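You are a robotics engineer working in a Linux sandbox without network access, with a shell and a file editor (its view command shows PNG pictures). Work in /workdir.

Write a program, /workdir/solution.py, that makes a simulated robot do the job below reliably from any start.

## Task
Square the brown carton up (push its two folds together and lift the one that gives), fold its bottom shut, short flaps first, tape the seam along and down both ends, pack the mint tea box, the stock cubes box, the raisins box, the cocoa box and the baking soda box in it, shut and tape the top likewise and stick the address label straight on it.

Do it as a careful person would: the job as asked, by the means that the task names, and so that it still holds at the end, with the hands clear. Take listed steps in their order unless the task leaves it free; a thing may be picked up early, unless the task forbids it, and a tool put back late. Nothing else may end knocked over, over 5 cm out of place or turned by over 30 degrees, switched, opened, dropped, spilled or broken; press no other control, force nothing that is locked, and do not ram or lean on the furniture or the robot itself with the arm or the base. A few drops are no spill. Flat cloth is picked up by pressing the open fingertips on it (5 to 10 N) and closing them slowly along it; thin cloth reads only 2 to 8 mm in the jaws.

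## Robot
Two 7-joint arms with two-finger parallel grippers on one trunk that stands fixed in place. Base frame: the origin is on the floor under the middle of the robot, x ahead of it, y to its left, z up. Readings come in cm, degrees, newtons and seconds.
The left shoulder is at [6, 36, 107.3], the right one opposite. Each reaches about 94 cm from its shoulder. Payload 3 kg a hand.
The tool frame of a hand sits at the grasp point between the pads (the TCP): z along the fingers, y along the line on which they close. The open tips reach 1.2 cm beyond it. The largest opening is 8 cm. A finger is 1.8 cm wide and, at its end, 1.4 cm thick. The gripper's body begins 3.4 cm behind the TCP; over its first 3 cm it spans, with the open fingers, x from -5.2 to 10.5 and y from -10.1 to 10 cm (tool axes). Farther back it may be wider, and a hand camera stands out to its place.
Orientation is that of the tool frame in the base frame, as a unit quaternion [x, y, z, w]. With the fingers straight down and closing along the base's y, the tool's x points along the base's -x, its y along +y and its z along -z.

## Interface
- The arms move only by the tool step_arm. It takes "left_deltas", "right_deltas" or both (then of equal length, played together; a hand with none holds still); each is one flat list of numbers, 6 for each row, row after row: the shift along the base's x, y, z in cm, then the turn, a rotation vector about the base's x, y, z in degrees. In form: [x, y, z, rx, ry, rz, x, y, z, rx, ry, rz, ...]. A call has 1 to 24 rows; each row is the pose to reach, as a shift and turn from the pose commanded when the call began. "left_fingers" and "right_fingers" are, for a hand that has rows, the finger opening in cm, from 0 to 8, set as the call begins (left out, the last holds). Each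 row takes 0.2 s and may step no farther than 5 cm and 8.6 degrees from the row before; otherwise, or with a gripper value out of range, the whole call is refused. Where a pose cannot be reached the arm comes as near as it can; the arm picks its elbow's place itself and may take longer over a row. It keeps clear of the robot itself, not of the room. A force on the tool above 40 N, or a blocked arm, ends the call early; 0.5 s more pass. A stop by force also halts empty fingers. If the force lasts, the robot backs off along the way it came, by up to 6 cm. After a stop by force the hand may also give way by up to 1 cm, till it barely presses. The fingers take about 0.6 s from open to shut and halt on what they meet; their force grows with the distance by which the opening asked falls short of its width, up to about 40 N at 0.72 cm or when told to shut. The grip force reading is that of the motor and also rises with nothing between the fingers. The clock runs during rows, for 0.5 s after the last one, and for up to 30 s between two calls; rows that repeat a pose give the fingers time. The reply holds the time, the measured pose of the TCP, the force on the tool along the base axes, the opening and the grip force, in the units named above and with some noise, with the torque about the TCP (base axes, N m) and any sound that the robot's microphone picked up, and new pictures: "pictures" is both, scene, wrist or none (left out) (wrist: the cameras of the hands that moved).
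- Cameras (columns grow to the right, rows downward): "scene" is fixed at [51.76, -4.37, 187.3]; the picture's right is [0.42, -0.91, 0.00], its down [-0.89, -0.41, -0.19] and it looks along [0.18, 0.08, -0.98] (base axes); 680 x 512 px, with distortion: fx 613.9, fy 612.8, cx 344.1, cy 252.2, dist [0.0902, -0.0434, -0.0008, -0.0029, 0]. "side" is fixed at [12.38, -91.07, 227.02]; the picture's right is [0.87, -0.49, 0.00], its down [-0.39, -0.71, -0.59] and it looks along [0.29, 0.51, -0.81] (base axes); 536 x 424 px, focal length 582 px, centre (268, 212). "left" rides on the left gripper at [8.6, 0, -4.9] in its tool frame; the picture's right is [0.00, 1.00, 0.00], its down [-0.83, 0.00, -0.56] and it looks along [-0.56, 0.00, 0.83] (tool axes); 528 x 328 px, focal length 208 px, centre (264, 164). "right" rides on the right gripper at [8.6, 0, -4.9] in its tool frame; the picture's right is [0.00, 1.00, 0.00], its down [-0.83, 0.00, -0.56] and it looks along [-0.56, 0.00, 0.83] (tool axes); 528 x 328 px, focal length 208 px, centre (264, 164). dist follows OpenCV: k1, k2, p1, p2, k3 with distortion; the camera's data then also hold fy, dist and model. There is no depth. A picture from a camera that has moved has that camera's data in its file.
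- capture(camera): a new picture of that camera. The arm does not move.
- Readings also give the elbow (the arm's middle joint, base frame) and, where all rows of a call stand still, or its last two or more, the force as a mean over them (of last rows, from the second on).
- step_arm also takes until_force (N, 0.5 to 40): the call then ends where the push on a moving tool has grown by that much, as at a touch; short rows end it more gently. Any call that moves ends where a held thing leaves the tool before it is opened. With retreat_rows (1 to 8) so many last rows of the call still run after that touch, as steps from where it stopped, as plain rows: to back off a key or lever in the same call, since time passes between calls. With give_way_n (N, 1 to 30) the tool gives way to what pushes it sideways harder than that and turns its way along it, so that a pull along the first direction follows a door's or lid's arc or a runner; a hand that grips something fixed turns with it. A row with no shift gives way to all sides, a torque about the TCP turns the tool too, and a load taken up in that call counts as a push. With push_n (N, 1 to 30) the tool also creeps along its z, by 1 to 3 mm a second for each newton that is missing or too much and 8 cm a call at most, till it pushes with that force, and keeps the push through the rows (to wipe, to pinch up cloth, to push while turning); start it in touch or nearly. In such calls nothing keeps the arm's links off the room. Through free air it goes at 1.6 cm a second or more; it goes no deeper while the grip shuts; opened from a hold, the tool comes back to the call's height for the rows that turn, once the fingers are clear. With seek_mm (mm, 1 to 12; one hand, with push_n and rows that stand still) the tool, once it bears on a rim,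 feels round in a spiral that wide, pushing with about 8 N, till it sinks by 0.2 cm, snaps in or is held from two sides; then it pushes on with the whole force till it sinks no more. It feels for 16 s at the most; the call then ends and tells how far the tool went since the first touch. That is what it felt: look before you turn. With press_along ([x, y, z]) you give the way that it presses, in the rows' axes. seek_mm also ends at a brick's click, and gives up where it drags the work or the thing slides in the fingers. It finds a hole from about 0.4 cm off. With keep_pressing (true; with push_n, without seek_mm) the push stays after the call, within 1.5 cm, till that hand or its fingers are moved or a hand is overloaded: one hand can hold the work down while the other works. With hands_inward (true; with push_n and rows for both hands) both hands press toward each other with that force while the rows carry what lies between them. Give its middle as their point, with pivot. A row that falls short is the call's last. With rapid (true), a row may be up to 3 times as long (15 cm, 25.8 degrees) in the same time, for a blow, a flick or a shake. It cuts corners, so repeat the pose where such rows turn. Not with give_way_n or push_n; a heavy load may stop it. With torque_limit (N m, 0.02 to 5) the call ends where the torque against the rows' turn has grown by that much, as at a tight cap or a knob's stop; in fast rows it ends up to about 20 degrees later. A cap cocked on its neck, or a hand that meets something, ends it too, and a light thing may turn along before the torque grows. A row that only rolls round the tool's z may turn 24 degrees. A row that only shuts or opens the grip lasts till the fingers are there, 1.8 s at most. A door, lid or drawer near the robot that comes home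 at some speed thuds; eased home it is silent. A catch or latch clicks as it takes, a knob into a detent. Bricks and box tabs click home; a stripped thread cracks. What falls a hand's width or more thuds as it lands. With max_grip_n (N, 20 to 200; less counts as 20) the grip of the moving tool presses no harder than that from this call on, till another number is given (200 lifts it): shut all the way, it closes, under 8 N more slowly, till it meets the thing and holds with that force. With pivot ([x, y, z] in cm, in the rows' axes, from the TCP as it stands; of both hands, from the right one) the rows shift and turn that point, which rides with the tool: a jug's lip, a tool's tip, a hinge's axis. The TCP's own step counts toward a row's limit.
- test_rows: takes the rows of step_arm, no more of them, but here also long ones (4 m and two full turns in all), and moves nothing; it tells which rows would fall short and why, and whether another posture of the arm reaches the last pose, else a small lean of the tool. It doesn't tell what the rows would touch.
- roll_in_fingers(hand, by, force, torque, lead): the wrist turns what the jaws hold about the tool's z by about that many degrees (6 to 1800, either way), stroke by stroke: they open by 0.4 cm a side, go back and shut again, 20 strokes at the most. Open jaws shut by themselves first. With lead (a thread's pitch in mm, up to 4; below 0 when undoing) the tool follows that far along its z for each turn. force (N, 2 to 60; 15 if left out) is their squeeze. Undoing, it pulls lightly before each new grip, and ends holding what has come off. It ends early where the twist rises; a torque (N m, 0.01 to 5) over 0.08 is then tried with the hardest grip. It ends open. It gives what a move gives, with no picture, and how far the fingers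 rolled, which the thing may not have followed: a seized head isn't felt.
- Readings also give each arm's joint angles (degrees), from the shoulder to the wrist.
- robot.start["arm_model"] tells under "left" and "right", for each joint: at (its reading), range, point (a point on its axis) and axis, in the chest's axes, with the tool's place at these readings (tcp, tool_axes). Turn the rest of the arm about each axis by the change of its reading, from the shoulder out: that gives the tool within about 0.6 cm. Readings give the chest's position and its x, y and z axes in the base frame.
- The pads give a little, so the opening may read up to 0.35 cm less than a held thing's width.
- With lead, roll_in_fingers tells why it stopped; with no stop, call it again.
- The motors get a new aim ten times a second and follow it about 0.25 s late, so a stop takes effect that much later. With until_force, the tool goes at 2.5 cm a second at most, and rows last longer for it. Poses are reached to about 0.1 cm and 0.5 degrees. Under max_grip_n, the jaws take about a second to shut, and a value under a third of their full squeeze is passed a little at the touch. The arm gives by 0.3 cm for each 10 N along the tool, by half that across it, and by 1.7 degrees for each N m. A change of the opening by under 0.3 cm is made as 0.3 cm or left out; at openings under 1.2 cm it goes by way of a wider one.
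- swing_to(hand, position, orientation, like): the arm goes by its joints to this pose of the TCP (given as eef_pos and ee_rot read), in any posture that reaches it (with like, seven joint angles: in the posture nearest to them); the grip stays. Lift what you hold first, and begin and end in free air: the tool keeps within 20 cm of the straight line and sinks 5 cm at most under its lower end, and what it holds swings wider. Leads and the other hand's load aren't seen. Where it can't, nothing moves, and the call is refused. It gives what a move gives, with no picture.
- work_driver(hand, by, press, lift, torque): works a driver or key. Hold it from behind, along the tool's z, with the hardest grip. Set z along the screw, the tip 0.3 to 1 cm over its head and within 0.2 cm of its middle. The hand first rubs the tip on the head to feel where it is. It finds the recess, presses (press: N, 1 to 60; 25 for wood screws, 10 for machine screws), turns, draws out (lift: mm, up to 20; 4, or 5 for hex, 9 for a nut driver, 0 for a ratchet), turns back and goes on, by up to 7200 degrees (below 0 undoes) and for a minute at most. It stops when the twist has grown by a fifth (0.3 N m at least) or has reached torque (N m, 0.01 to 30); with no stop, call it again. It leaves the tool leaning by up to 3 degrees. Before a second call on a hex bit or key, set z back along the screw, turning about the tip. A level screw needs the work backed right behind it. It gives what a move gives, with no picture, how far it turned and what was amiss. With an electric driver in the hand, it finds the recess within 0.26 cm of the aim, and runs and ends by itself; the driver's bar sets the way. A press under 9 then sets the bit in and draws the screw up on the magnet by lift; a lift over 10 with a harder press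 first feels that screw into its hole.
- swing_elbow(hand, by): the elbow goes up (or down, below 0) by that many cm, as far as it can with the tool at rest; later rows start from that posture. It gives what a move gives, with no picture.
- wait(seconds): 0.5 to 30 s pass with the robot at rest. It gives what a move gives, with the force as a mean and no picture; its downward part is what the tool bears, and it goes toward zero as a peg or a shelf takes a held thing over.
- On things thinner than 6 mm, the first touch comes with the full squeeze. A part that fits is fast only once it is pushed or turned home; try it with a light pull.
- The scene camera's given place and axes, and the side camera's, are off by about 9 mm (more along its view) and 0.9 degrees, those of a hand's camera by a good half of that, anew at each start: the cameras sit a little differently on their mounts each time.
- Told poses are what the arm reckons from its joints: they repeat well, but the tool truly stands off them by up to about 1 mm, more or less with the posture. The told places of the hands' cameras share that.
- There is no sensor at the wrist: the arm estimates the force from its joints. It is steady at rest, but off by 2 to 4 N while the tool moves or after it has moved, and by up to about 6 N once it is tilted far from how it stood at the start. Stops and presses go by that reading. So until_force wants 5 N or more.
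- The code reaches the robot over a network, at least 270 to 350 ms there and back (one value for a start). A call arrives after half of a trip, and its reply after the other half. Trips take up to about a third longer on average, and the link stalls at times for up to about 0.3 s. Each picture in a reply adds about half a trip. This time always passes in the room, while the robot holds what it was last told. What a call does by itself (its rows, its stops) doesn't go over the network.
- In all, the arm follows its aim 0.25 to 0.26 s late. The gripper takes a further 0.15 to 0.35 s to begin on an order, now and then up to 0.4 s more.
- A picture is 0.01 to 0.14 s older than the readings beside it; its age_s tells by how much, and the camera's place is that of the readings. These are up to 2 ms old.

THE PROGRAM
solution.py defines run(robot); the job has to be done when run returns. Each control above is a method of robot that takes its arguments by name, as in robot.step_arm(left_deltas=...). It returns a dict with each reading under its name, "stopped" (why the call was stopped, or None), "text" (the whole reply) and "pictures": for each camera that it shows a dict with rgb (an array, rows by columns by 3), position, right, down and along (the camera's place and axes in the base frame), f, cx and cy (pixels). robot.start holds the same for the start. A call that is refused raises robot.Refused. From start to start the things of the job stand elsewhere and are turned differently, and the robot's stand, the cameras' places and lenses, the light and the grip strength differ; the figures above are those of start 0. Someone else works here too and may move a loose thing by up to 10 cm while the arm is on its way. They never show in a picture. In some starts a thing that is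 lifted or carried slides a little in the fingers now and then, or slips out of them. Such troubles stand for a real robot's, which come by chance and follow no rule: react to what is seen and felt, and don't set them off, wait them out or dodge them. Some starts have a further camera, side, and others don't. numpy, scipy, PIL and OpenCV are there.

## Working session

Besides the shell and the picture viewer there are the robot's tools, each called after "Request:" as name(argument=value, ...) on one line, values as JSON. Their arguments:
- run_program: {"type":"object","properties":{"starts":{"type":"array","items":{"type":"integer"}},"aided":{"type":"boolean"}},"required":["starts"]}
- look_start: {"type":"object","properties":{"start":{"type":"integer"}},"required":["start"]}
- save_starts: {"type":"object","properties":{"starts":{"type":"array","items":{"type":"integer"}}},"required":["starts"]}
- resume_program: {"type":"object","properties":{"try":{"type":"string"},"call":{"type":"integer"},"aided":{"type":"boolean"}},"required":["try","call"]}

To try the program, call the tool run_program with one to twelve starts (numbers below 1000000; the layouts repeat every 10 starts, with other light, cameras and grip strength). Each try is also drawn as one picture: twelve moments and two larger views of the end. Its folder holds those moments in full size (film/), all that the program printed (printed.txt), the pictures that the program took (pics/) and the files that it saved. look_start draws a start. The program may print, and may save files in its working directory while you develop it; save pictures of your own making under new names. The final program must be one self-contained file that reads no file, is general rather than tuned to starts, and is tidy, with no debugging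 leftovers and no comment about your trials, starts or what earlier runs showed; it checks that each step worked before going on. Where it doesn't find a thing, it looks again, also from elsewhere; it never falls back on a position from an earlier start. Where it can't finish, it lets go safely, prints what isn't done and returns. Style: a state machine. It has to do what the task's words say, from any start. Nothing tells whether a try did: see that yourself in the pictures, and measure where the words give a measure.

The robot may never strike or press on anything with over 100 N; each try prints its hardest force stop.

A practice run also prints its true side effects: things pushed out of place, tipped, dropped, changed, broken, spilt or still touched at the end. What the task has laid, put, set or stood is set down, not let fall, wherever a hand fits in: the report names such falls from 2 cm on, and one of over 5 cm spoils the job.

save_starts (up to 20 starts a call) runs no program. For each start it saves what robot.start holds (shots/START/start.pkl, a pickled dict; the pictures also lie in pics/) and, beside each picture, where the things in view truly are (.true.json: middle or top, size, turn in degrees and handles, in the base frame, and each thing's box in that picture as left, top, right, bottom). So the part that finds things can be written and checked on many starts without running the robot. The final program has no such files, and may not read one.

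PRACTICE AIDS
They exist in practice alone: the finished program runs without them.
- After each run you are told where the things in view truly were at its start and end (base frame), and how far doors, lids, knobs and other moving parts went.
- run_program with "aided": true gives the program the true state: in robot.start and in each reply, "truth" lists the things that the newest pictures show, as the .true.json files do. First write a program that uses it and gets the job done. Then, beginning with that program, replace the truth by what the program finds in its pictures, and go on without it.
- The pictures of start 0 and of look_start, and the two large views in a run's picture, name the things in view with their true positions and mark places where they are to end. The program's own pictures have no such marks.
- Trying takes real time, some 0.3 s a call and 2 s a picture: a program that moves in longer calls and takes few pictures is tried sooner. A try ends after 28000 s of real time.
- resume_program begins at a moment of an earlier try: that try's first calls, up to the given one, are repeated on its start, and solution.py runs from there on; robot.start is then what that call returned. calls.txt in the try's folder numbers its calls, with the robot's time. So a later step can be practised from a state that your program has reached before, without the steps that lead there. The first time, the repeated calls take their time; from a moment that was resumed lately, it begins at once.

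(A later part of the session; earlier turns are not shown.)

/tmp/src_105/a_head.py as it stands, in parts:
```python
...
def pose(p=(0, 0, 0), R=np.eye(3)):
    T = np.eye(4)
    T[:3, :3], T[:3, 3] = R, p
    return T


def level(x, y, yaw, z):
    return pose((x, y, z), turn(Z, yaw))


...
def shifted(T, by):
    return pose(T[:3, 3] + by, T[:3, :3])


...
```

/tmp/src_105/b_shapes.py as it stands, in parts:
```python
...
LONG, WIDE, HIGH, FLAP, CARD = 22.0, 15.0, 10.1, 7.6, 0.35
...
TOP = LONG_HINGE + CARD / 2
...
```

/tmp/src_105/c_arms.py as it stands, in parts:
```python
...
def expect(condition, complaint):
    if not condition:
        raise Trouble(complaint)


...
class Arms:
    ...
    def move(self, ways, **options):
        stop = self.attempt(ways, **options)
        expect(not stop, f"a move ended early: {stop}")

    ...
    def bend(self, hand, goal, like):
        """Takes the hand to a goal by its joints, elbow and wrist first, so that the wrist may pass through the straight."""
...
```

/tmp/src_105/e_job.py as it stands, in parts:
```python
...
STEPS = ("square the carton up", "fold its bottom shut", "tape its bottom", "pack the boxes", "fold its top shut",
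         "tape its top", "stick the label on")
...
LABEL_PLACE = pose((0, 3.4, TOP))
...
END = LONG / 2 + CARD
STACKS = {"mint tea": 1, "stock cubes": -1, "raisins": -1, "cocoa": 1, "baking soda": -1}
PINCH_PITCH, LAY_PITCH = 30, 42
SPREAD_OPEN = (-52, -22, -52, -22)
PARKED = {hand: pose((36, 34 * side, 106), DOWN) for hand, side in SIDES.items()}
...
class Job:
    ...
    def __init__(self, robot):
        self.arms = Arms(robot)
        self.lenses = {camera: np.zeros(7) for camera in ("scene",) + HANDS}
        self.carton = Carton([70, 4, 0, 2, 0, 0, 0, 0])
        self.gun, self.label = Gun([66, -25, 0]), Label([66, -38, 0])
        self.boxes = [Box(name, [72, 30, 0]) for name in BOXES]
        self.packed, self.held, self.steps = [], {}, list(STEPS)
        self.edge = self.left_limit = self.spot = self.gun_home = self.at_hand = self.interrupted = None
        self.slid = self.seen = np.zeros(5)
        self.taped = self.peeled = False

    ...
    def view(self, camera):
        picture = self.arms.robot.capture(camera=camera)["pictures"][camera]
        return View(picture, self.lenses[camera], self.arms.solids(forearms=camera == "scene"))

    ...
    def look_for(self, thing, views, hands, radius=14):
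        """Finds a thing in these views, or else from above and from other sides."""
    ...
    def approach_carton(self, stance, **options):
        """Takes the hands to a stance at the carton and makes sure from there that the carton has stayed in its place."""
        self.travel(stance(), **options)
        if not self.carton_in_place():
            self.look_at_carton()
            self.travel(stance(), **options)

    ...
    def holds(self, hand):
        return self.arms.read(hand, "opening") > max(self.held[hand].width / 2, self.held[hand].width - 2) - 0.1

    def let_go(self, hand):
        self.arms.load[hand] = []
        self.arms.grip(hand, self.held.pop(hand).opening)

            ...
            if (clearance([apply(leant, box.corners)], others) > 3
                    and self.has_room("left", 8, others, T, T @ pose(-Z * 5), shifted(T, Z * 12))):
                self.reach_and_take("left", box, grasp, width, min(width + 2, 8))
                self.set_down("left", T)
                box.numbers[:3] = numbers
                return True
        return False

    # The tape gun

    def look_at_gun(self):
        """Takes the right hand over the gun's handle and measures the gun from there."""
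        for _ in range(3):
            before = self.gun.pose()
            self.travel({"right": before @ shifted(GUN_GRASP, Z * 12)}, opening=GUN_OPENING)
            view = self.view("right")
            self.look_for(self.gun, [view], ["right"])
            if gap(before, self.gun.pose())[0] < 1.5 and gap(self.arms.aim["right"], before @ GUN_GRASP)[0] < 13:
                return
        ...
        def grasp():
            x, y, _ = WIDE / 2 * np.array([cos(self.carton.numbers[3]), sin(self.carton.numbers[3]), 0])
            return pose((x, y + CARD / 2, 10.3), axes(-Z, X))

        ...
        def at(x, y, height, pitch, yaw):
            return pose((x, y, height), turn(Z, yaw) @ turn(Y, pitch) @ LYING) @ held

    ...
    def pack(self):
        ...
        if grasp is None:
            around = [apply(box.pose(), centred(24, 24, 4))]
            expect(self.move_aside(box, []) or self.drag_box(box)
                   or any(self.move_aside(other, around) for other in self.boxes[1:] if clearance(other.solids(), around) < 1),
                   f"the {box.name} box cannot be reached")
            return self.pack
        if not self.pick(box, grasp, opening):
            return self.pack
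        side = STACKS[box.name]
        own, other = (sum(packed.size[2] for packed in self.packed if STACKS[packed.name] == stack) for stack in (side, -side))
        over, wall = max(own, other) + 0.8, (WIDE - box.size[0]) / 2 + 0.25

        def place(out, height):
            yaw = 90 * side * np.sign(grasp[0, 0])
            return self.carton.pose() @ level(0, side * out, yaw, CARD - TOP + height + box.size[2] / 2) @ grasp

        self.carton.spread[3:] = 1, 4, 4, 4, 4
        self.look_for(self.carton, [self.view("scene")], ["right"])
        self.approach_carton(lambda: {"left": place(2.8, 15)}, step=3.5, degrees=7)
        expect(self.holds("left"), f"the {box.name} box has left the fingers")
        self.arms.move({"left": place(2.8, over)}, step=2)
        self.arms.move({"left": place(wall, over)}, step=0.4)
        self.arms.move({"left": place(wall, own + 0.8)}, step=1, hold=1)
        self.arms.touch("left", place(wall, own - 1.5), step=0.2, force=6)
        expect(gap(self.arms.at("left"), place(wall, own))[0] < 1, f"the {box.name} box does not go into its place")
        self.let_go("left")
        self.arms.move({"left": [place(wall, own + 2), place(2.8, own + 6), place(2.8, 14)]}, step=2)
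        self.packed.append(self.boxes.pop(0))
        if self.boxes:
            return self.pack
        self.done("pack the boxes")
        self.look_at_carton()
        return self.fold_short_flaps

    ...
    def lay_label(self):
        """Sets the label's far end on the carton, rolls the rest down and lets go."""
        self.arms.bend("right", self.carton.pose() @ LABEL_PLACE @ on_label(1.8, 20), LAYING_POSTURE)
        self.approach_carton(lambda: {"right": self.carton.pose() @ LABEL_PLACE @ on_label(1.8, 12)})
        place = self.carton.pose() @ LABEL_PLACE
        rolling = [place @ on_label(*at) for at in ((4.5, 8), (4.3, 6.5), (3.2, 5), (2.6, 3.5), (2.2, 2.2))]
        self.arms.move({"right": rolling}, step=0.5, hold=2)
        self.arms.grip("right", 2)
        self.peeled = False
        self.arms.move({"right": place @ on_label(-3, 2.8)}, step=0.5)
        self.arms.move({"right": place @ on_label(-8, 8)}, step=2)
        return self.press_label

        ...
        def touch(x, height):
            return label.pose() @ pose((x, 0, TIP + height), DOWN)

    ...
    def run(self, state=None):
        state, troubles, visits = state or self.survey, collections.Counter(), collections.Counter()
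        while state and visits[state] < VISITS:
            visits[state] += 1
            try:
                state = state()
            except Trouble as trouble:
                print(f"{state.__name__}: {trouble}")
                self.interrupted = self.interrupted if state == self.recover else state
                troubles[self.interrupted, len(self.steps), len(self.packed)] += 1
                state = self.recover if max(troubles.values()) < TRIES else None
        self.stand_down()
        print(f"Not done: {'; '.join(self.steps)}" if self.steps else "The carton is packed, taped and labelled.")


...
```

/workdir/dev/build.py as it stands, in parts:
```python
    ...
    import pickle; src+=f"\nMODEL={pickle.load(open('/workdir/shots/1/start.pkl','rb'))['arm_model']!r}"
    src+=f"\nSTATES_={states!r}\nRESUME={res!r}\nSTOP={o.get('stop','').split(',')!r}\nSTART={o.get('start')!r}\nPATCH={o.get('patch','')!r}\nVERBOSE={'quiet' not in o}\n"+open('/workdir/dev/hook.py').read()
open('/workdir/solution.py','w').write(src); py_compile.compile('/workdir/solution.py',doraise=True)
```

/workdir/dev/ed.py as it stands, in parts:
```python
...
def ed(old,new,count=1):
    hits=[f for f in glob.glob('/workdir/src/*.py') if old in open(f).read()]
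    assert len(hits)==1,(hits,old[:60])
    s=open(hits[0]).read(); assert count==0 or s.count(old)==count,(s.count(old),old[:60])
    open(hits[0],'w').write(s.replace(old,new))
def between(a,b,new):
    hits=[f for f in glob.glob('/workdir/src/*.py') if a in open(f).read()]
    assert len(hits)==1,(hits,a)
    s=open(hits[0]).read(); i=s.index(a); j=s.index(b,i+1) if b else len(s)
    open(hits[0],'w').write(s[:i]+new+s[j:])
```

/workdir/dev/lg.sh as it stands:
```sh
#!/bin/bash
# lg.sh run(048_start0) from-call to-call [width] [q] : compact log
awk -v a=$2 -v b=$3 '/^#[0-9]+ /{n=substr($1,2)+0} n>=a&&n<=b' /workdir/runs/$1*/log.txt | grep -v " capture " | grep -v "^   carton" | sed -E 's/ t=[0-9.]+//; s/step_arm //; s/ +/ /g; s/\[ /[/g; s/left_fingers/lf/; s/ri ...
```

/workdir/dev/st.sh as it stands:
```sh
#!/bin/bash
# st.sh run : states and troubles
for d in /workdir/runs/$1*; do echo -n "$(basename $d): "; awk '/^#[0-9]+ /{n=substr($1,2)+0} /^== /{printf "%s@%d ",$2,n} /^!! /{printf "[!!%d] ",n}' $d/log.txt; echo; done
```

```bash
cd /workdir/src; cat d_vision.py
```

```text
# ------------------------------------------------------------------------------------------------------------ vision

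LENS_SPREADS = {"scene": [0.6, 0.6, 1.2, 0.8, 0.8, 0.8, 0.003], "left": [0.03, 0.4, 0.8, 0.6, 0.6, 0.6, 0.001]}
LENS_SPREADS["right"] = LENS_SPREADS["left"]
LIKELY, SURE = 0.4, 0.65


def balanced(rgb):
    """The picture with its colour cast taken out."""
    pixels = rgb[::4, ::4].reshape(-1, 3).astype(np.float32)
    pixels = pixels[(pixels.min(axis=1) > 35) & (pixels.max(axis=1) < 235)]
    casts, grey = np.log(pixels / pixels[:, 1:2]), np.zeros(3)
    for window in (0.3, 0.2, 0.15, 0.1):
        near = casts[np.abs(casts - grey).max(axis=1) < window]
        grey = np.median(near, axis=0) if len(near) > 50 else grey
    return rgb / np.exp(grey - grey.mean()).astype(np.float32)


def sample(image, pixels):
    at = np.asarray(pixels, np.float32).reshape(-1, pixels.shape[-2], 2) - 0.5
    values = cv2.remap(image, at[..., 0], at[..., 1], cv2.INTER_LINEAR, borderMode=cv2.BORDER_REPLICATE)
    return values.reshape(*pixels.shape[:-1], *image.shape[2:])


class View:
    """A picture and its camera. lens is that camera's error (shift, turn, zoom), shared by all its views."""

    def __init__(self, picture, lens, masked):
        self.rgb = balanced(np.asarray(picture["rgb"]))
        self.lens, self.masked = lens, masked
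        self.told = pose(picture["position"], axes(picture["along"], np.array(picture["right"])))
        self.focal = np.array([picture["f"], picture.get("fy", picture["f"])], float)
        self.centre = np.array([picture["cx"], picture["cy"]], float)
        self.dist = np.array(picture.get("dist", np.zeros(5)), float)
        self.size = np.array(self.rgb.shape[1::-1])
        red, green, blue = np.moveaxis(self.rgb, 2, 0)
        self.light = self.rgb.mean(axis=2)
        self.chroma = (red - (green + blue) / 2 + 0.866j * (green - blue)) / (self.light + 20)
        self.tints = {}

    def local(self, points, lens=None):
        lens = self.lens if lens is None else lens
        return ((points - self.told[:3, 3]) @ self.told[:3, :3] - lens[:3]) @ cv2.Rodrigues(np.radians(lens[3:6]))[0]

    def project(self, points, lens=None):
        p = self.local(np.asarray(points, float), lens)
        x, y = np.moveaxis(p[..., :2] / np.maximum(p[..., 2:], 0.5), -1, 0)
        k1, k2, p1, p2, k3 = self.dist
        r2 = np.minimum(x * x + y * y, 1.0)
        radial = 1 + r2 * (k1 + r2 * (k2 + r2 * k3))
        bent = [x * radial + 2 * p1 * x * y + p2 * (r2 + 2 * x * x), y * radial + 2 * p2 * x * y + p1 * (r2 + 2 * y * y)]
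        return np.stack(bent, axis=-1) * self.focal * (1 + (self.lens if lens is None else lens)[6]) + self.centre

    def paint(self, solids):
        mask = np.zeros(self.rgb.shape[:2], np.float32)
        for corners in solids:
            if self.local(corners)[:, 2].max() > 4:
                hull = cv2.convexHull(np.clip(self.project(corners) - 0.5, -4000, 4000).astype(np.float32))
                cv2.fillConvexPoly(mask, np.round(hull * 16).astype(np.int32), 1.0, shift=4)
        return mask

    def open_pixels(self):
        """1 where the robot does not stand in the way."""
        mask = 1 - cv2.dilate(self.paint(self.masked), np.ones((13, 13)))
        mask[:3], mask[-3:], mask[:, :3], mask[:, -3:] = 0, 0, 0, 0
        return mask

    def tint(self, name):
        """How much each pixel looks like the named thing, from 0 to about 0.6."""
        if name not in self.tints:
            if name == "white":
                score = np.moveaxis(self.rgb, 2, 0).min(axis=0) / 300
            else:
                turned = self.chroma * np.exp(-1j * np.radians(HUES[name]))
                score = np.clip((turned.real - 1.5 * np.abs(turned.imag)) * GAINS.get(name, 1), 0, 0.6)
            if name in BOXES or name == "handle":
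                score = cv2.morphologyEx(score, cv2.MORPH_CLOSE, cv2.getStructuringElement(cv2.MORPH_ELLIPSE, (23, 23)))
            self.tints[name] = score.astype(np.float32)
        return self.tints[name]

    def outline(self, shape, spacing=5.0):
        """Points on the shape's visible outline: two corners and a share between them, the normal and the part."""
        found, first = [np.zeros((0, 6))], 0
        for index, (corners, _) in enumerate(shape):
            if self.local(corners)[:, 2].min() > 0.5:
                at = self.project(corners)
                hull = cv2.convexHull(at.astype(np.float32), returnPoints=False)[:, 0]
                for a, b in zip(hull, np.roll(hull, -1)):
                    edge = at[b] - at[a]
                    count = min(int(np.hypot(*edge) / spacing + 0.6), 80)
                    if count:
                        row = np.array([first + a, first + b, 0, *unit([edge[1], -edge[0]]), index])
                        found.append(row + np.outer((np.arange(count) + 0.5) / count, np.eye(6)[2]))
            first += len(corners)
        found = np.vstack(found)
        if not len(found):
            return found
        at = self.project(along_edges(np.vstack(solids_of(shape)), found))
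        covered = sample(self.paint(solids_of(shape)), at[:, None] + found[:, None, 3:5] * [[1.5], [3.0]])
        return found[(covered.max(axis=1) < 0.5) & (sample(self.open_pixels(), at) > 0.5)]

    def edges(self, shape, reach):
        """The outline's points, where the picture has its edge within reach pixels of each, and whether it has one."""
        points = self.outline(shape)
        if not len(points):
            return points, np.zeros((0, 2)), np.zeros(0, bool)
        at, normal = self.project(along_edges(np.vstack(solids_of(shape)), points)), points[:, 3:5]
        steps = np.arange(-reach - 2, reach + 2.1, 0.5)
        lines = at[:, None] + steps[:, None] * normal[:, None]
        tints = np.array([tint for _, tint in shape])[points[:, 5].astype(int)]
        profile = np.zeros(lines.shape[:2])
        for name in set(tints):
            rows = tints == name
            beside = normal[rows, None, ::-1] * [1.3, -1.3]
            profile[rows] = sum(sample(self.tint(name), lines[rows] + k * beside) for k in (-1, 0, 1)) / 3
        sums = np.cumsum(np.pad(profile, ((0, 0), (1, 0))), axis=1)
        inside, outside = (sums[:, 4:-5] - sums[:, :-9]) / 4, (sums[:, 9:] - sums[:, 5:-4]) / 4
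        drop = inside - outside
        best = np.argmax(drop * np.exp(-0.5 * (steps[4:-4] / reach) ** 2), axis=1)
        near = np.clip(best[:, None] + np.arange(-3, 4), 0, drop.shape[1] - 1)
        weights = np.take_along_axis(drop, near, axis=1)
        weights = np.maximum(weights - 0.6 * weights.max(axis=1, keepdims=True), 1e-9)
        offset = (steps[4:-4][near] * weights).sum(axis=1) / weights.sum(axis=1)
        rows = np.arange(len(points))
        clear = (drop[rows, best] > 0.1) & (outside[rows, best] < 0.7 * inside[rows, best])
        return points, at + offset[:, None] * normal, clear

    def shows(self, shape):
        """Whether each part of the shape has its tint inside of its outline and any change of colour across it."""
        points = self.outline(shape)
        at, parts = self.project(along_edges(np.vstack(solids_of(shape)), points)), points[:, 5].astype(int)
        for part in set(parts):
            inside, outside = (at[parts == part] + by * points[parts == part, 3:5] for by in (-3, 3))
            change = np.linalg.norm(np.log((sample(self.rgb, inside) + 10) / (sample(self.rgb, outside) + 10)), axis=1)
            if np.mean((change > 0.18) & (sample(self.tint(shape[part][1]), inside) > 0.12)) < 0.6:
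                return False
        return len(points) > 0


def along_edges(corners, points):
    a, b = corners[points[:, 0].astype(int)], corners[points[:, 1].astype(int)]
    return a + points[:, 2:3] * (b - a)


def fit(shape, guess, spread, views, lenses=None, reaches=(14, 14, 9, 9, 6, 4, 3, 3)):
    """Moves shape(numbers) onto its edges in the views, and with it the given lenses.

    Returns the numbers and the share of the visible outline that lies on an edge.
    """
    count, spread = len(guess), np.concatenate([spread] + [LENS_SPREADS[camera] for camera in lenses or {}])
    lenses = list((lenses or {}).values())
    expected = np.concatenate([guess, *lenses]).astype(float)
    state = expected.copy()
    slots = [next((count + 7 * k for k, lens in enumerate(lenses) if lens is view.lens), None) for view in views]

    def misses(numbers, seen):
        corners = np.vstack(solids_of(shape(numbers[:count])))
        return np.concatenate([
            ((view.project(along_edges(corners, points[clear]), slot and numbers[slot:slot + 7]) - edge[clear])
             * points[clear, 3:5]).sum(axis=1) for view, slot, (points, edge, clear) in zip(views, slots, seen)])

    for reach in reaches:
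        seen = [view.edges(shape(state[:count]), reach) for view in views]
        miss = misses(state, seen)
        if len(miss) < 12:
            return np.array(guess, float), 0.0
        slopes = np.column_stack([(misses(state + 1e-3 * step, seen) - miss) / 1e-3 for step in np.diag(spread)])
        step = np.zeros(len(state))
        for scale in np.linspace(reach / 2, reach / 5, 4):
            weights = 0.3 / (1 + ((miss + slopes @ step) / scale) ** 2) ** 2
            step = -np.linalg.solve(slopes.T @ (slopes * weights[:, None]) + np.eye(len(state)),
                                    slopes.T @ (weights * miss) + (state - expected) / spread)
        state += step * spread
        for k, lens in enumerate(lenses):
            lens[:] = state[count + 7 * k:count + 7 * k + 7]
    middle = np.vstack(solids_of(shape(state[:count]))).mean(axis=0)
    allowed = np.repeat([max(1.5, 0.25 * view.focal[0] / np.linalg.norm(view.local(middle))) for view in views],
                        [clear.sum() for _, _, clear in seen])
    return state[:count], np.sum(np.abs(miss + slopes @ step) < allowed) / sum(len(points) for points, _, _ in seen)


def search(view, shape, guess, radius, turns, keep=5):
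    """The likeliest places for shape(x, y, yaw, ...) within radius of the guess, turned from it by one of turns."""
    cell, around = 0.5, np.array(guess[:2])
    corners = np.vstack(solids_of(shape(guess)))
    height = corners[:, 2].mean()
    eye = apply(view.told, view.lens[:3])
    half, shifts = int((np.abs(corners[:, :2] - around).max() * 1.5 + 3) / cell), int(radius / cell)
    ticks = np.arange(-half - shifts, half + shifts + 1) * cell
    grid = np.stack(np.broadcast_arrays(around[0] + ticks, around[1] + ticks[:, None], height), axis=-1)
    pixels = view.project(grid)
    seen = sample(view.open_pixels(), pixels) * (view.local(grid)[..., 2] > 1)
    maps = {tint: ((sample(view.tint(tint), pixels) - 0.15) * seen).astype(np.float32) for _, tint in shape(guess)}
    scores = []
    for by in turns:
        masks = {tint: np.zeros((2 * half + 1,) * 2, np.float32) for tint in maps}
        for part, tint in shape([*around, guess[2] + by, *guess[3:]]):
            cast = eye + (part - eye) * (eye[2] - height) / np.maximum(eye[2] - part[:, 2:], 3)
            cv2.fillConvexPoly(masks[tint], cv2.convexHull(np.round((cast[:, :2] - around) / cell + half).astype(np.int32)), 1)
        whole = np.max(list(masks.values()), axis=0)
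        rings = {tint: cv2.dilate(mask, np.ones((7, 7))) * (1 - whole) for tint, mask in masks.items()}
        patterns = {tint: mask / max(mask.sum(), 1) - rings[tint] / max(rings[tint].sum(), 1) for tint, mask in masks.items()}
        scores.append(sum(cv2.matchTemplate(maps[tint], patterns[tint], cv2.TM_CCORR) for tint in maps) / len(maps))
    scores, places = np.array(scores), []
    for _ in range(keep):
        k, row, column = np.unravel_index(np.argmax(scores), scores.shape)
        if scores[k, row, column] > 0.08:
            places.append((np.array([*(around + (np.array([column, row]) - shifts) * cell), guess[2] + turns[k], *guess[3:]]),
                           scores[k, row, column]))
        scores[:, max(row - 8, 0):row + 9, max(column - 8, 0):column + 9] = 0
    return places


def centre_on_fingers(views):
    """Sets a hand camera's sideways error by the middle between its open fingers' black pads."""
    view, pads = views[0], apply(np.linalg.inv(CAMERA), [0.5, 0, 0.3])
    column, row = view.project(apply(view.told, pads))
    light = np.max([cv2.GaussianBlur(other.light, (0, 0), 1) for other in views], axis=0)
    light = cv2.morphologyEx(light, cv2.MORPH_CLOSE, np.ones((11, 11)))
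    darkest, middle = light[int(row) - 25:int(row) + 25].min(axis=0), int(column)
    limit = (darkest.min() + np.median(darkest[middle - 50:middle + 50])) / 2
    inner = [middle + 0.5 + side * (50 + np.argmax(darkest[middle + 50 * side::side] < limit)) for side in (-1, 1)]
    if 5.5 < (inner[1] - inner[0]) * pads[2] / view.focal[0] < 9:
        view.lens[0] += (column - np.mean(inner)) * view.local(apply(view.told, pads))[2] / view.focal[0]


def locate(thing, views, radius, taken):
    """Finds the thing where it was thought to be or else within radius of there, but not in the room that is taken."""
    numbers, support = fit(thing.shape, thing.numbers, thing.spread, views)
    guesses = thing.guesses()
    for view in views:
        if support > SURE and len(guesses) == 1:
            break
        places = [found for guess in guesses for found in search(view, thing.shape, guess, radius, thing.turns)]
        for place, _ in sorted(places, key=lambda found: -found[1])[:12]:
            if clearance([np.array([[*place[:2], TABLE + 0.5]])], taken) > 0.1:
                found = fit(thing.shape, place, thing.spread, views)
                numbers, support = max((numbers, support), found, key=lambda fitted: fitted[1])
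    if support > LIKELY:
        thing.numbers = numbers
    return support > LIKELY


def bare_places(carton, views):
    """How many places along the seam and down the ends are seen without tape, which is redder than the card beside it."""
    places = [((x, 0, TOP), Z) for x in range(-10, 11, 2)]
    places += [((end * END, 0, TOP - depth), end * X) for end in (-1, 1) for depth in (1.5, 3.7)]
    bare = 0
    for point, normal in places:
        across, contrasts = apply(carton.pose(), point + np.outer((-1, 0, 1, -5, -4, 4, 5), Y)), []
        for view in views:
            pixels, facing = view.project(across), unit(view.told[:3, 3] - across[1]) @ carton.pose()[:3, :3] @ normal
            if facing > 0.3 and sample(view.open_pixels(), pixels).min() > 0.5:
                red, _, blue = np.log(sample(view.rgb, pixels) + 8).T
                contrasts.append(np.median((red - blue)[:3]) - np.median((red - blue)[3:]))
        bare += max(contrasts, default=1) < 0.18
    return bare


def whiteness(label, view):
    """How white the place is where the label lay."""
    return np.median(sample(view.tint("white"), view.project(apply(label.pose(), block(range(0, 5), range(-3, 4), [0])))))


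def front_edge(view, things):
    """The x of the table's front edge: the line across which the colour changes most."""
    xs = np.arange(42, 64, 0.25)
    pixels = view.project(np.stack(np.broadcast_arrays(xs, np.arange(-50, 40.0)[:, None], TABLE), axis=-1))
    covered = view.paint([solid for thing in things for solid in thing.solids()])
    bare = view.open_pixels() * (1 - cv2.dilate(covered, np.ones((7, 7))))
    colours, seen = np.log(sample(view.rgb, pixels) + 10), sample(bare, pixels) > 0.5
    changes, usable = colours[:, 4:] - colours[:, :-4], seen[:, 4:] & seen[:, :-4]
    strength = [np.median(np.linalg.norm(cv2.blur(changes[usable[:, k], k], (1, 5)), axis=1)) if usable[:, k].sum() > 10 else 0
                for k in range(len(xs) - 4)]
    return xs[2 + int(np.argmax(strength))]
```

```bash
cd /workdir && cat > /tmp/e1.py <<'EOF'
import sys; sys.path.insert(0,'/workdir/dev')
from ed import *
ed('''STACKS = {"mint tea": 1, "stock cubes": -1, "raisins": -1, "cocoa": 1, "baking soda": -1}
''','')
ed('''        self.packed, self.held, self.steps = [], {}, list(STEPS)''','''        self.stacks, self.held, self.steps = {1: [], -1: []}, {}, list(STEPS)''')
ed('''    # The tape gun

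''','''    def next_side(self):
        """The side of the carton for the next box that leaves both stacks lowest in the end."""
        def highest(sides):
            return max(sum(stack) + sum(box.size[2] for box, its_side in zip(self.boxes, sides) if its_side == side)
                       for side, stack in self.stacks.items())

        return min(itertools.product(self.stacks, repeat=len(self.boxes)), key=highest)[0]

    def stack(self, box, grasp):
        """Sets the held box on its stack, unless the other stack's top box is felt to have got there; returns whether it did."""
        def place(out, height):
            yaw = 90 * side * np.sign(grasp[0, 0])
            return self.carton.pose() @ level(0, side * out, yaw, CARD - TOP + height + box.size[2] / 2) @ grasp

        side = self.next_side()
        own, other = self.stacks[side], self.stacks[-side]
        over, wall = max(sum(own), sum(other)) + 0.8, (WIDE - box.size[0]) / 2 + 0.25
        self.approach_carton(lambda: {"left": place(2.8, 15)}, step=3.5, degrees=7)
        expect(self.holds("left"), f"the {box.name} box has left the fingers")
        if not self.arms.touch("left", place(2.8, over), step=1, force=18):
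            self.arms.move({"left": place(wall, over)}, step=0.4)
            if not self.arms.touch("left", place(wall, sum(own) + 0.8), step=0.5, force=14):
                self.arms.move({"left": self.arms.aim["left"]}, hold=1)
                self.arms.touch("left", place(wall, -1.5), step=0.2, force=6)
        felt = (self.arms.at("left") - place(wall, 0))[2, 3]
        if felt > sum(own) + 1:
            self.arms.move({"left": [shifted(self.arms.aim["left"], Z * 1.5), place(2.8, 15)]}, step=2)
            expect(other and abs(felt - sum(own) - other[-1]) < 1, f"the {box.name} box does not go into its place")
            own.append(other.pop())
            return False
        self.let_go("left")
        self.arms.move({"left": [place(wall, felt + 2), place(2.8, felt + 6), place(2.8, 14)]}, step=2)
        self.stacks[side] = (own if felt > sum(own) - 1 else [felt]) + [box.size[2]]
        return True

    # The tape gun

''')
between('''        side = STACKS[box.name]
''','''        if self.boxes:
''','''        self.carton.spread[3:] = 1, 4, 4, 4, 4
        self.look_for(self.carton, [self.view("scene")], ["right"])
        expect(any(self.stack(box, grasp) for _ in range(2)), f"there is no room for the {box.name} box in the carton")
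        self.boxes.pop(0)
''')
ed('len(self.steps), len(self.packed)]','len(self.steps), len(self.boxes)]')
ed('''        self.arms.bend("right", self.carton.pose() @ LABEL_PLACE''','''        self.arms.move({"left": shifted(PARKED["left"], 18 * Y)})
        self.arms.bend("right", self.carton.pose() @ LABEL_PLACE''')
ed('''        return state

    # The machine''','''        return self.press_label if state == self.lay_label and not self.peeled else state

    # The machine''')
EOF
cat dev/ed.py; python3 /tmp/e1.py; grep -n "packed" src/*.py dev/build.py dev/dev*.py 2>/dev/null; sed -n '/def pack/,/def find_box/p' src/e_job.py; cat dev/build.py
```

```text
import glob
def ed(old,new,count=1):
    hits=[f for f in glob.glob('/workdir/src/*.py') if old in open(f).read()]
    assert len(hits)==1,(hits,old[:60])
    s=open(hits[0]).read(); assert count==0 or s.count(old)==count,(s.count(old),old[:60])
    open(hits[0],'w').write(s.replace(old,new))
def between(a,b,new):
    hits=[f for f in glob.glob('/workdir/src/*.py') if a in open(f).read()]
    assert len(hits)==1,(hits,a)
    s=open(hits[0]).read(); i=s.index(a); j=s.index(b,i+1) if b else len(s)
    open(hits[0],'w').write(s[:i]+new+s[j:])
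src/e_job.py:1154:        print(f"Not done: {'; '.join(self.steps)}" if self.steps else "The carton is packed, taped and labelled.")
    def pack(self):
        """Puts the next box on one of two stacks in the carton's middle, where the short flaps pass them."""
        box = self.boxes[0]
        self.at_hand, (grasp, opening) = 0, next(iter(self.easiest_grasps(box, True)), (None, None))
        if grasp is None:
            around = [apply(box.pose(), centred(24, 24, 4))]
            expect(self.move_aside(box, []) or self.drag_box(box)
                   or any(self.move_aside(other, around) for other in self.boxes[1:] if clearance(other.solids(), around) < 1),
                   f"the {box.name} box cannot be reached")
            return self.pack
        if not self.pick(box, grasp, opening):
            return self.pack
        self.carton.spread[3:] = 1, 4, 4, 4, 4
        self.look_for(self.carton, [self.view("scene")], ["right"])
        expect(any(self.stack(box, grasp) for _ in range(2)), f"there is no room for the {box.name} box in the carton")
        self.boxes.pop(0)
        if self.boxes:
            return self.pack
        self.done("pack the boxes")
        self.look_at_carton()
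        return self.fold_short_flaps

    def find_box(self):
#!/usr/bin/env python3
"""build.py [final] | [resume=run:call] [stop=a,b] [start=name] [patch=code] [quiet]"""
import sys,glob,re,base64,zlib,py_compile
src=''.join(open(f).read() for f in sorted(glob.glob('/workdir/src/[a-z]_*.py')))
o=dict(a.split('=',1) if '=' in a else (a,1) for a in sys.argv[1:])
if o.get('patch','').startswith('@'): o['patch']=open(o['patch'][1:]).read()
if 'final' not in o:
    states=re.findall(r'    def (\w+)\(self\):',src[src.index('    # States'):src.index('    # The machine')])
    res=''
    if 'resume' in o:
        run,call=o['resume'].split(':')
        f=sorted(glob.glob(f'/workdir/runs/{run}*/state_{int(call):03d}_*.pkl') if call.isdigit() else glob.glob(f'/workdir/runs/{run}*/state_*_{call}.pkl'))[-1]
        print(f); res=base64.b64encode(zlib.compress(open(f,'rb').read())).decode()
    import pickle; src+=f"\nMODEL={pickle.load(open('/workdir/shots/1/start.pkl','rb'))['arm_model']!r}"
    src+=f"\nSTATES_={states!r}\nRESUME={res!r}\nSTOP={o.get('stop','').split(',')!r}\nSTART={o.get('start')!r}\nPATCH={o.get('patch','')!r}\nVERBOSE={'quiet' not in o}\n"+open('/workdir/dev/hook.py').read()
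open('/workdir/solution.py','w').write(src); py_compile.compile('/workdir/solution.py',doraise=True)
```

```bash
cd /workdir; dev/st.sh 105_start72 | cut -c1-900; dev/lg.sh 105_start72 240 275 200 | grep -v "fit "
```

```text
105_start72: survey@0 make_room@14 make_room@24 slide_flat@24 make_room@34 slide_flat@34 square_up@34 stand_up@51 fold_short_flaps@70 fold_long_flaps@80 take_gun@91 start_tape@107 [!!108] recover@108 find_gun@114 take_gun@120 start_tape@129 tape_seam@144 end_tape@154 return_gun@165 check_tape@176 turn_over@187 check_turn@201 spread_flaps@209 pack@238 pack@253 [!!262] recover@262 find_box@265 pack@271 pack@281 [!!293] recover@293 find_box@299 pack@305 [!!317] recover@317 find_box@323 pack@329 [!!341] recover@341 find_box@347 pack@353 [!!365] recover@365 find_box@371 pack@377 [!!389] recover@389 find_box@395 pack@401 [!!413] 
#241 |l p=[75.7 24.2 81.1] F=[0.7 -0.6 0.8] 
#242 until_force=10 |l p=[75.7 24.1 78.1] F=[0.9 0.2 2.4] 
#243 lf=0.0 |l p=[75.7 24.1 78.2] F=[1.0 0.2 1.7] 
#244 |l p=[75.7 24.2 83.1] F=[0.2 0.7 -0.5] 
#246 |l p=[67.3 -1.6 93.4] F=[0.1 -1.0 0.2] 
#248 |l p=[67.3 -1.6 79.2] F=[-0.5 0.1 0.1] 
#249 |l p=[67.6 -0.1 79.3] F=[-0.1 -0.5 -0.6] 
#250 |l p=[67.6 -0.2 79.3] F=[-0.2 -0.5 -0.6] 
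#251 until_force=6 |l p=[67.6 -0.2 78.5] F=[-0.1 -1.1 1.2] stopped in row 6 TOUCH
#252 lf=7.5 |l p=[67.6 -0.2 78.5] F=[-0.2 -1.0 1.2] 
#253 |l p=[67.3 -1.6 92.4] F=[-0.7 -0.2 0.8] 
== pack
#254 lf=6.8 |l p=[65.6 22.3 88.2] F=[-0.4 1.2 -0.5] 
#255 lf=6.8 |l p=[65.6 22.3 84.7] F=[0.6 0.6 -0.5] 
#257 |l p=[65.7 22.4 79.7] F=[0.2 1.2 -1.0] 
#258 until_force=10 |l p=[65.6 22.3 76.7] F=[0.4 0.7 -1.2] 
#259 lf=0.0 |l p=[65.6 22.3 76.7] F=[0.3 0.4 -1.1] 
#260 |l p=[65.7 22.4 81.7] F=[0.6 1.0 -2.5] 
#262 |l p=[65.6 22.4 91.4] F=[0.8 1.4 -1.1] stopped in row 4 (left hand): the held thing left the tool; 
!! a move ended early: stopped in row 4 (left hand): the held thing left the tool; 
== recover
#263 lf=6.8 |l p=[65.6 22.4 91.4] F=[0.4 1.4 -0.8] 
#264 |l p=[36.0 34.0 106.] F=[0.7 0.5 -1.1] |r p=[36.0 -34.0 106.] F=[-0.9 1.8 0.5] 
#265 swing_to hand=left |l p=[36.0 34.0 106.] F=[-0.4 -0.1 -0.1] 
== find_box
#266 |l p=[36.0 34.0 106.] F=[-0.4 -0.1 0.0] |r p=[36.0 -34.1 106.0] F=[-1.1 2.6 0.8] 
#268 |l p=[61.5 23.0 95.4] F=[-0.5 0.8 -0.7] 
#270 |l p=[65.0 29.2 95.2] F=[-0.4 0.3 -1.2] 
== pack
#272 lf=8.0 |l p=[67.9 22.9 84.5] F=[0.1 1.0 -1.0] 
#274 |l p=[68.0 23.0 79.6] F=[-0.9 -0.1 0.2] 
#275 until_force=10 |l p=[68.0 22.9 76.6] F=[1.6 -1.0 0.6] 
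```

```bash
cd /workdir; cat dev/hook.py
```

```text
# ---- development only
import sys, pickle, base64, time, traceback, zlib
np.set_printoptions(precision=1, suppress=True, linewidth=200)
class Proxy:
    def __init__(self, robot, calls=0):
        self.r, self.calls, self.start, self.Refused, self.truth = robot, calls, robot.start, robot.Refused, {}
        self.log = open("log.txt", "w")
    def __getattr__(self, name):
        f = getattr(self.r, name)
        def g(**kw):
            try: out = f(**kw)
            except self.Refused as e:
                self.calls += 1; self.log.write(f"#{self.calls} {name} REFUSED {e}\n"); self.calls -= 1
                if "broke the call" in str(e): raise Halt
                raise
            self.calls += 1
            for t in out.get("truth", []) or []: self.truth[t["name"]] = t
            s = f"#{self.calls} {name} " + " ".join(f"{k}={v}" for k, v in kw.items() if "deltas" not in k and k not in ("position", "orientation", "like"))
            if name != "capture":
                s += f" t={out['clock']}"
                for h in HANDS:
                    if h + "_deltas" in kw or kw.get("hand") == h or name == "wait":
                        s += f" |{h[0]} n={len(kw.get(h + '_deltas', [])) // 6} p={np.array(out[h+'_eef_pos'])} F={np.array(out[h+'_wrist_force'])} M={np.round(out[h+'_moment'],2).tolist()} o={out[h+'_opening']} q={np.round(out[h+'_joint angles']).astype(int).tolist()}"
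                s += " " + " ; ".join(l[:200] for l in out["text"].split("\n") if l and not l.startswith(("clock", "left_", "right_", "chest", "left joints", "right joints")))
            self.log.write(s + "\n"); self.log.flush()
            return out
        return g
_view = Job.view
def view(self, camera):
    P = self.arms.robot
    picture = P.capture(camera=camera)["pictures"][camera]
    solids = self.arms.solids(forearms=camera == "scene")
    pickle.dump(dict(picture=picture, camera=camera, solids=solids, lens=self.lenses[camera].copy(), truth=dict(P.truth), job=frozen(self)), open(f"view_{P.calls:03d}.pkl", "wb"))
    return View(picture, self.lenses[camera], solids)
Job.view = view
_fit = fit
def fit(shape, guess, spread, views, *a, **k):
    out = _fit(shape, guess, spread, views, *a, **k)
    if PROXY: PROXY.log.write(f"    fit {getattr(getattr(shape, '__self__', None), 'name', '?')} {len(views)} views {np.array(guess)} -> {out[0]} {out[1]:.2f}\n")
    return out
def frozen(o):
    if isinstance(o, (Job, Thing, Arms, Kinematics)):
        return ("obj", type(o).__name__, {k: frozen(v) for k, v in o.__dict__.items() if k not in ("robot", "reply")})
    if callable(o): return None
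    if isinstance(o, Held): return ("held2", o.thing.name, (o.grasp, o.width, o.opening))
    if isinstance(o, list): return [frozen(v) for v in o]
    if isinstance(o, dict): return {k: frozen(v) for k, v in o.items()}
    return o
def thawed(o):
    if isinstance(o, tuple) and len(o) == 3 and isinstance(o[0], str) and o[0] == "obj":
        t = object.__new__(globals()[o[1]]); t.__dict__.update({k: thawed(v) for k, v in o[2].items()}); return t
    if isinstance(o, list): return [thawed(v) for v in o]
    if isinstance(o, dict): return {k: thawed(v) for k, v in o.items()}
    return o
PROXY = None
class Halt(BaseException): pass
def watch(name):
    method = getattr(Job, name)
    def state(self):
        P = self.arms.robot
        pickle.dump((name, P.calls, frozen(self)), open(f"state_{P.calls:03d}_{name}.pkl", "wb"))
        if name in STOP and P.calls > FIRST: raise Halt
        P.log.write(f"== {name}\n"); t0 = time.process_time()
        try:
            return method(self)
        except Trouble as e:
            P.log.write(f"!! {e}\n"); raise
        finally:
            flaps = {"".join(w[0] for w in n.split()[2:]): round(t["now"]) for n, t in P.truth.items() if "now" in t and "carton" in n}
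            P.log.write(f"   carton {self.carton.numbers} {flaps} cpu {time.process_time() - t0:.1f}\n")
    state.__name__, state.__doc__ = name, method.__doc__
    setattr(Job, name, state)
for _name in STATES_: watch(_name)
def run(robot):
    global PROXY, FIRST
    if RESUME:
        name, FIRST, job = pickle.loads(zlib.decompress(base64.b64decode(RESUME)))
        PROXY = Proxy(robot, FIRST); job = thawed(job)
        job.arms.robot, job.arms.reply = PROXY, robot.start
        if "clock" not in robot.start: job.arms.reply = robot.wait(seconds=0.5); PROXY.calls += 1
        job.held = {h: Held(next(t for t in job.things() if t.name == v[1]), *v[2]) for h, v in job.__dict__.get("held", {}).items()}
        for h, v in job.held.items():
            if abs(v.grasp[2, 3]) > 40: v.grasp = np.linalg.inv(v.thing.pose()) @ v.grasp
        name = START or {"tape": "start_tape"}.get(name, name)
        PROXY.start = dict(job.arms.reply, arm_model=MODEL); fresh = Job(PROXY)
        job.arms.kinematics = fresh.arms.kinematics
        for a, b in [(job, fresh), (job.arms, fresh.arms), (job.gun, fresh.gun), (job.label, fresh.label), (job.carton, fresh.carton)] + [(box, Box(box.name, box.numbers)) for box in job.boxes + job.packed]:
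            for k, v in b.__dict__.items(): a.__dict__.setdefault(k, v)
    else:
        PROXY = Proxy(robot); job, name, FIRST = Job(PROXY), "survey", 0
    try:
        exec(PATCH, globals() | dict(job=job))
        job.run(getattr(job, name))
    except Halt: print("halted")
    except Exception: print(' < '.join(f'{f.name}:{f.line[:60]}' for f in traceback.extract_tb(sys.exc_info()[2])[::-1][:5]), repr(sys.exc_info()[1]))
```

```bash
cd /workdir; sed -i 's/for box in job.boxes + job.packed\]/for box in job.boxes]/' dev/hook.py
cat > /tmp/p_swap.py <<'EOF'
import os
if os.getcwd().rstrip("/").endswith(("81", "84", "87")):
    _stack = job.stack
    def stack(box, grasp, job=job, _stack=_stack):
        ok = _stack(box, grasp)
        if ok and len(job.boxes) == 5: job.stacks = {1: job.stacks[-1], -1: job.stacks[1]}; print("(test: stacks swapped in memory)")
        return ok
    job.stack = stack
EOF
dev/build.py quiet patch=@/tmp/p_swap.py; rm -rf /tmp/src_106; cp -r src /tmp/src_106; awk 'length>130' src/*.py; cat runs/105_start73/printed.txt | head -3
```

```text
lay_label: a move ended early: out of reach
lay_label: a move ended early: out of reach
lay_label: a move ended early: out of reach
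```

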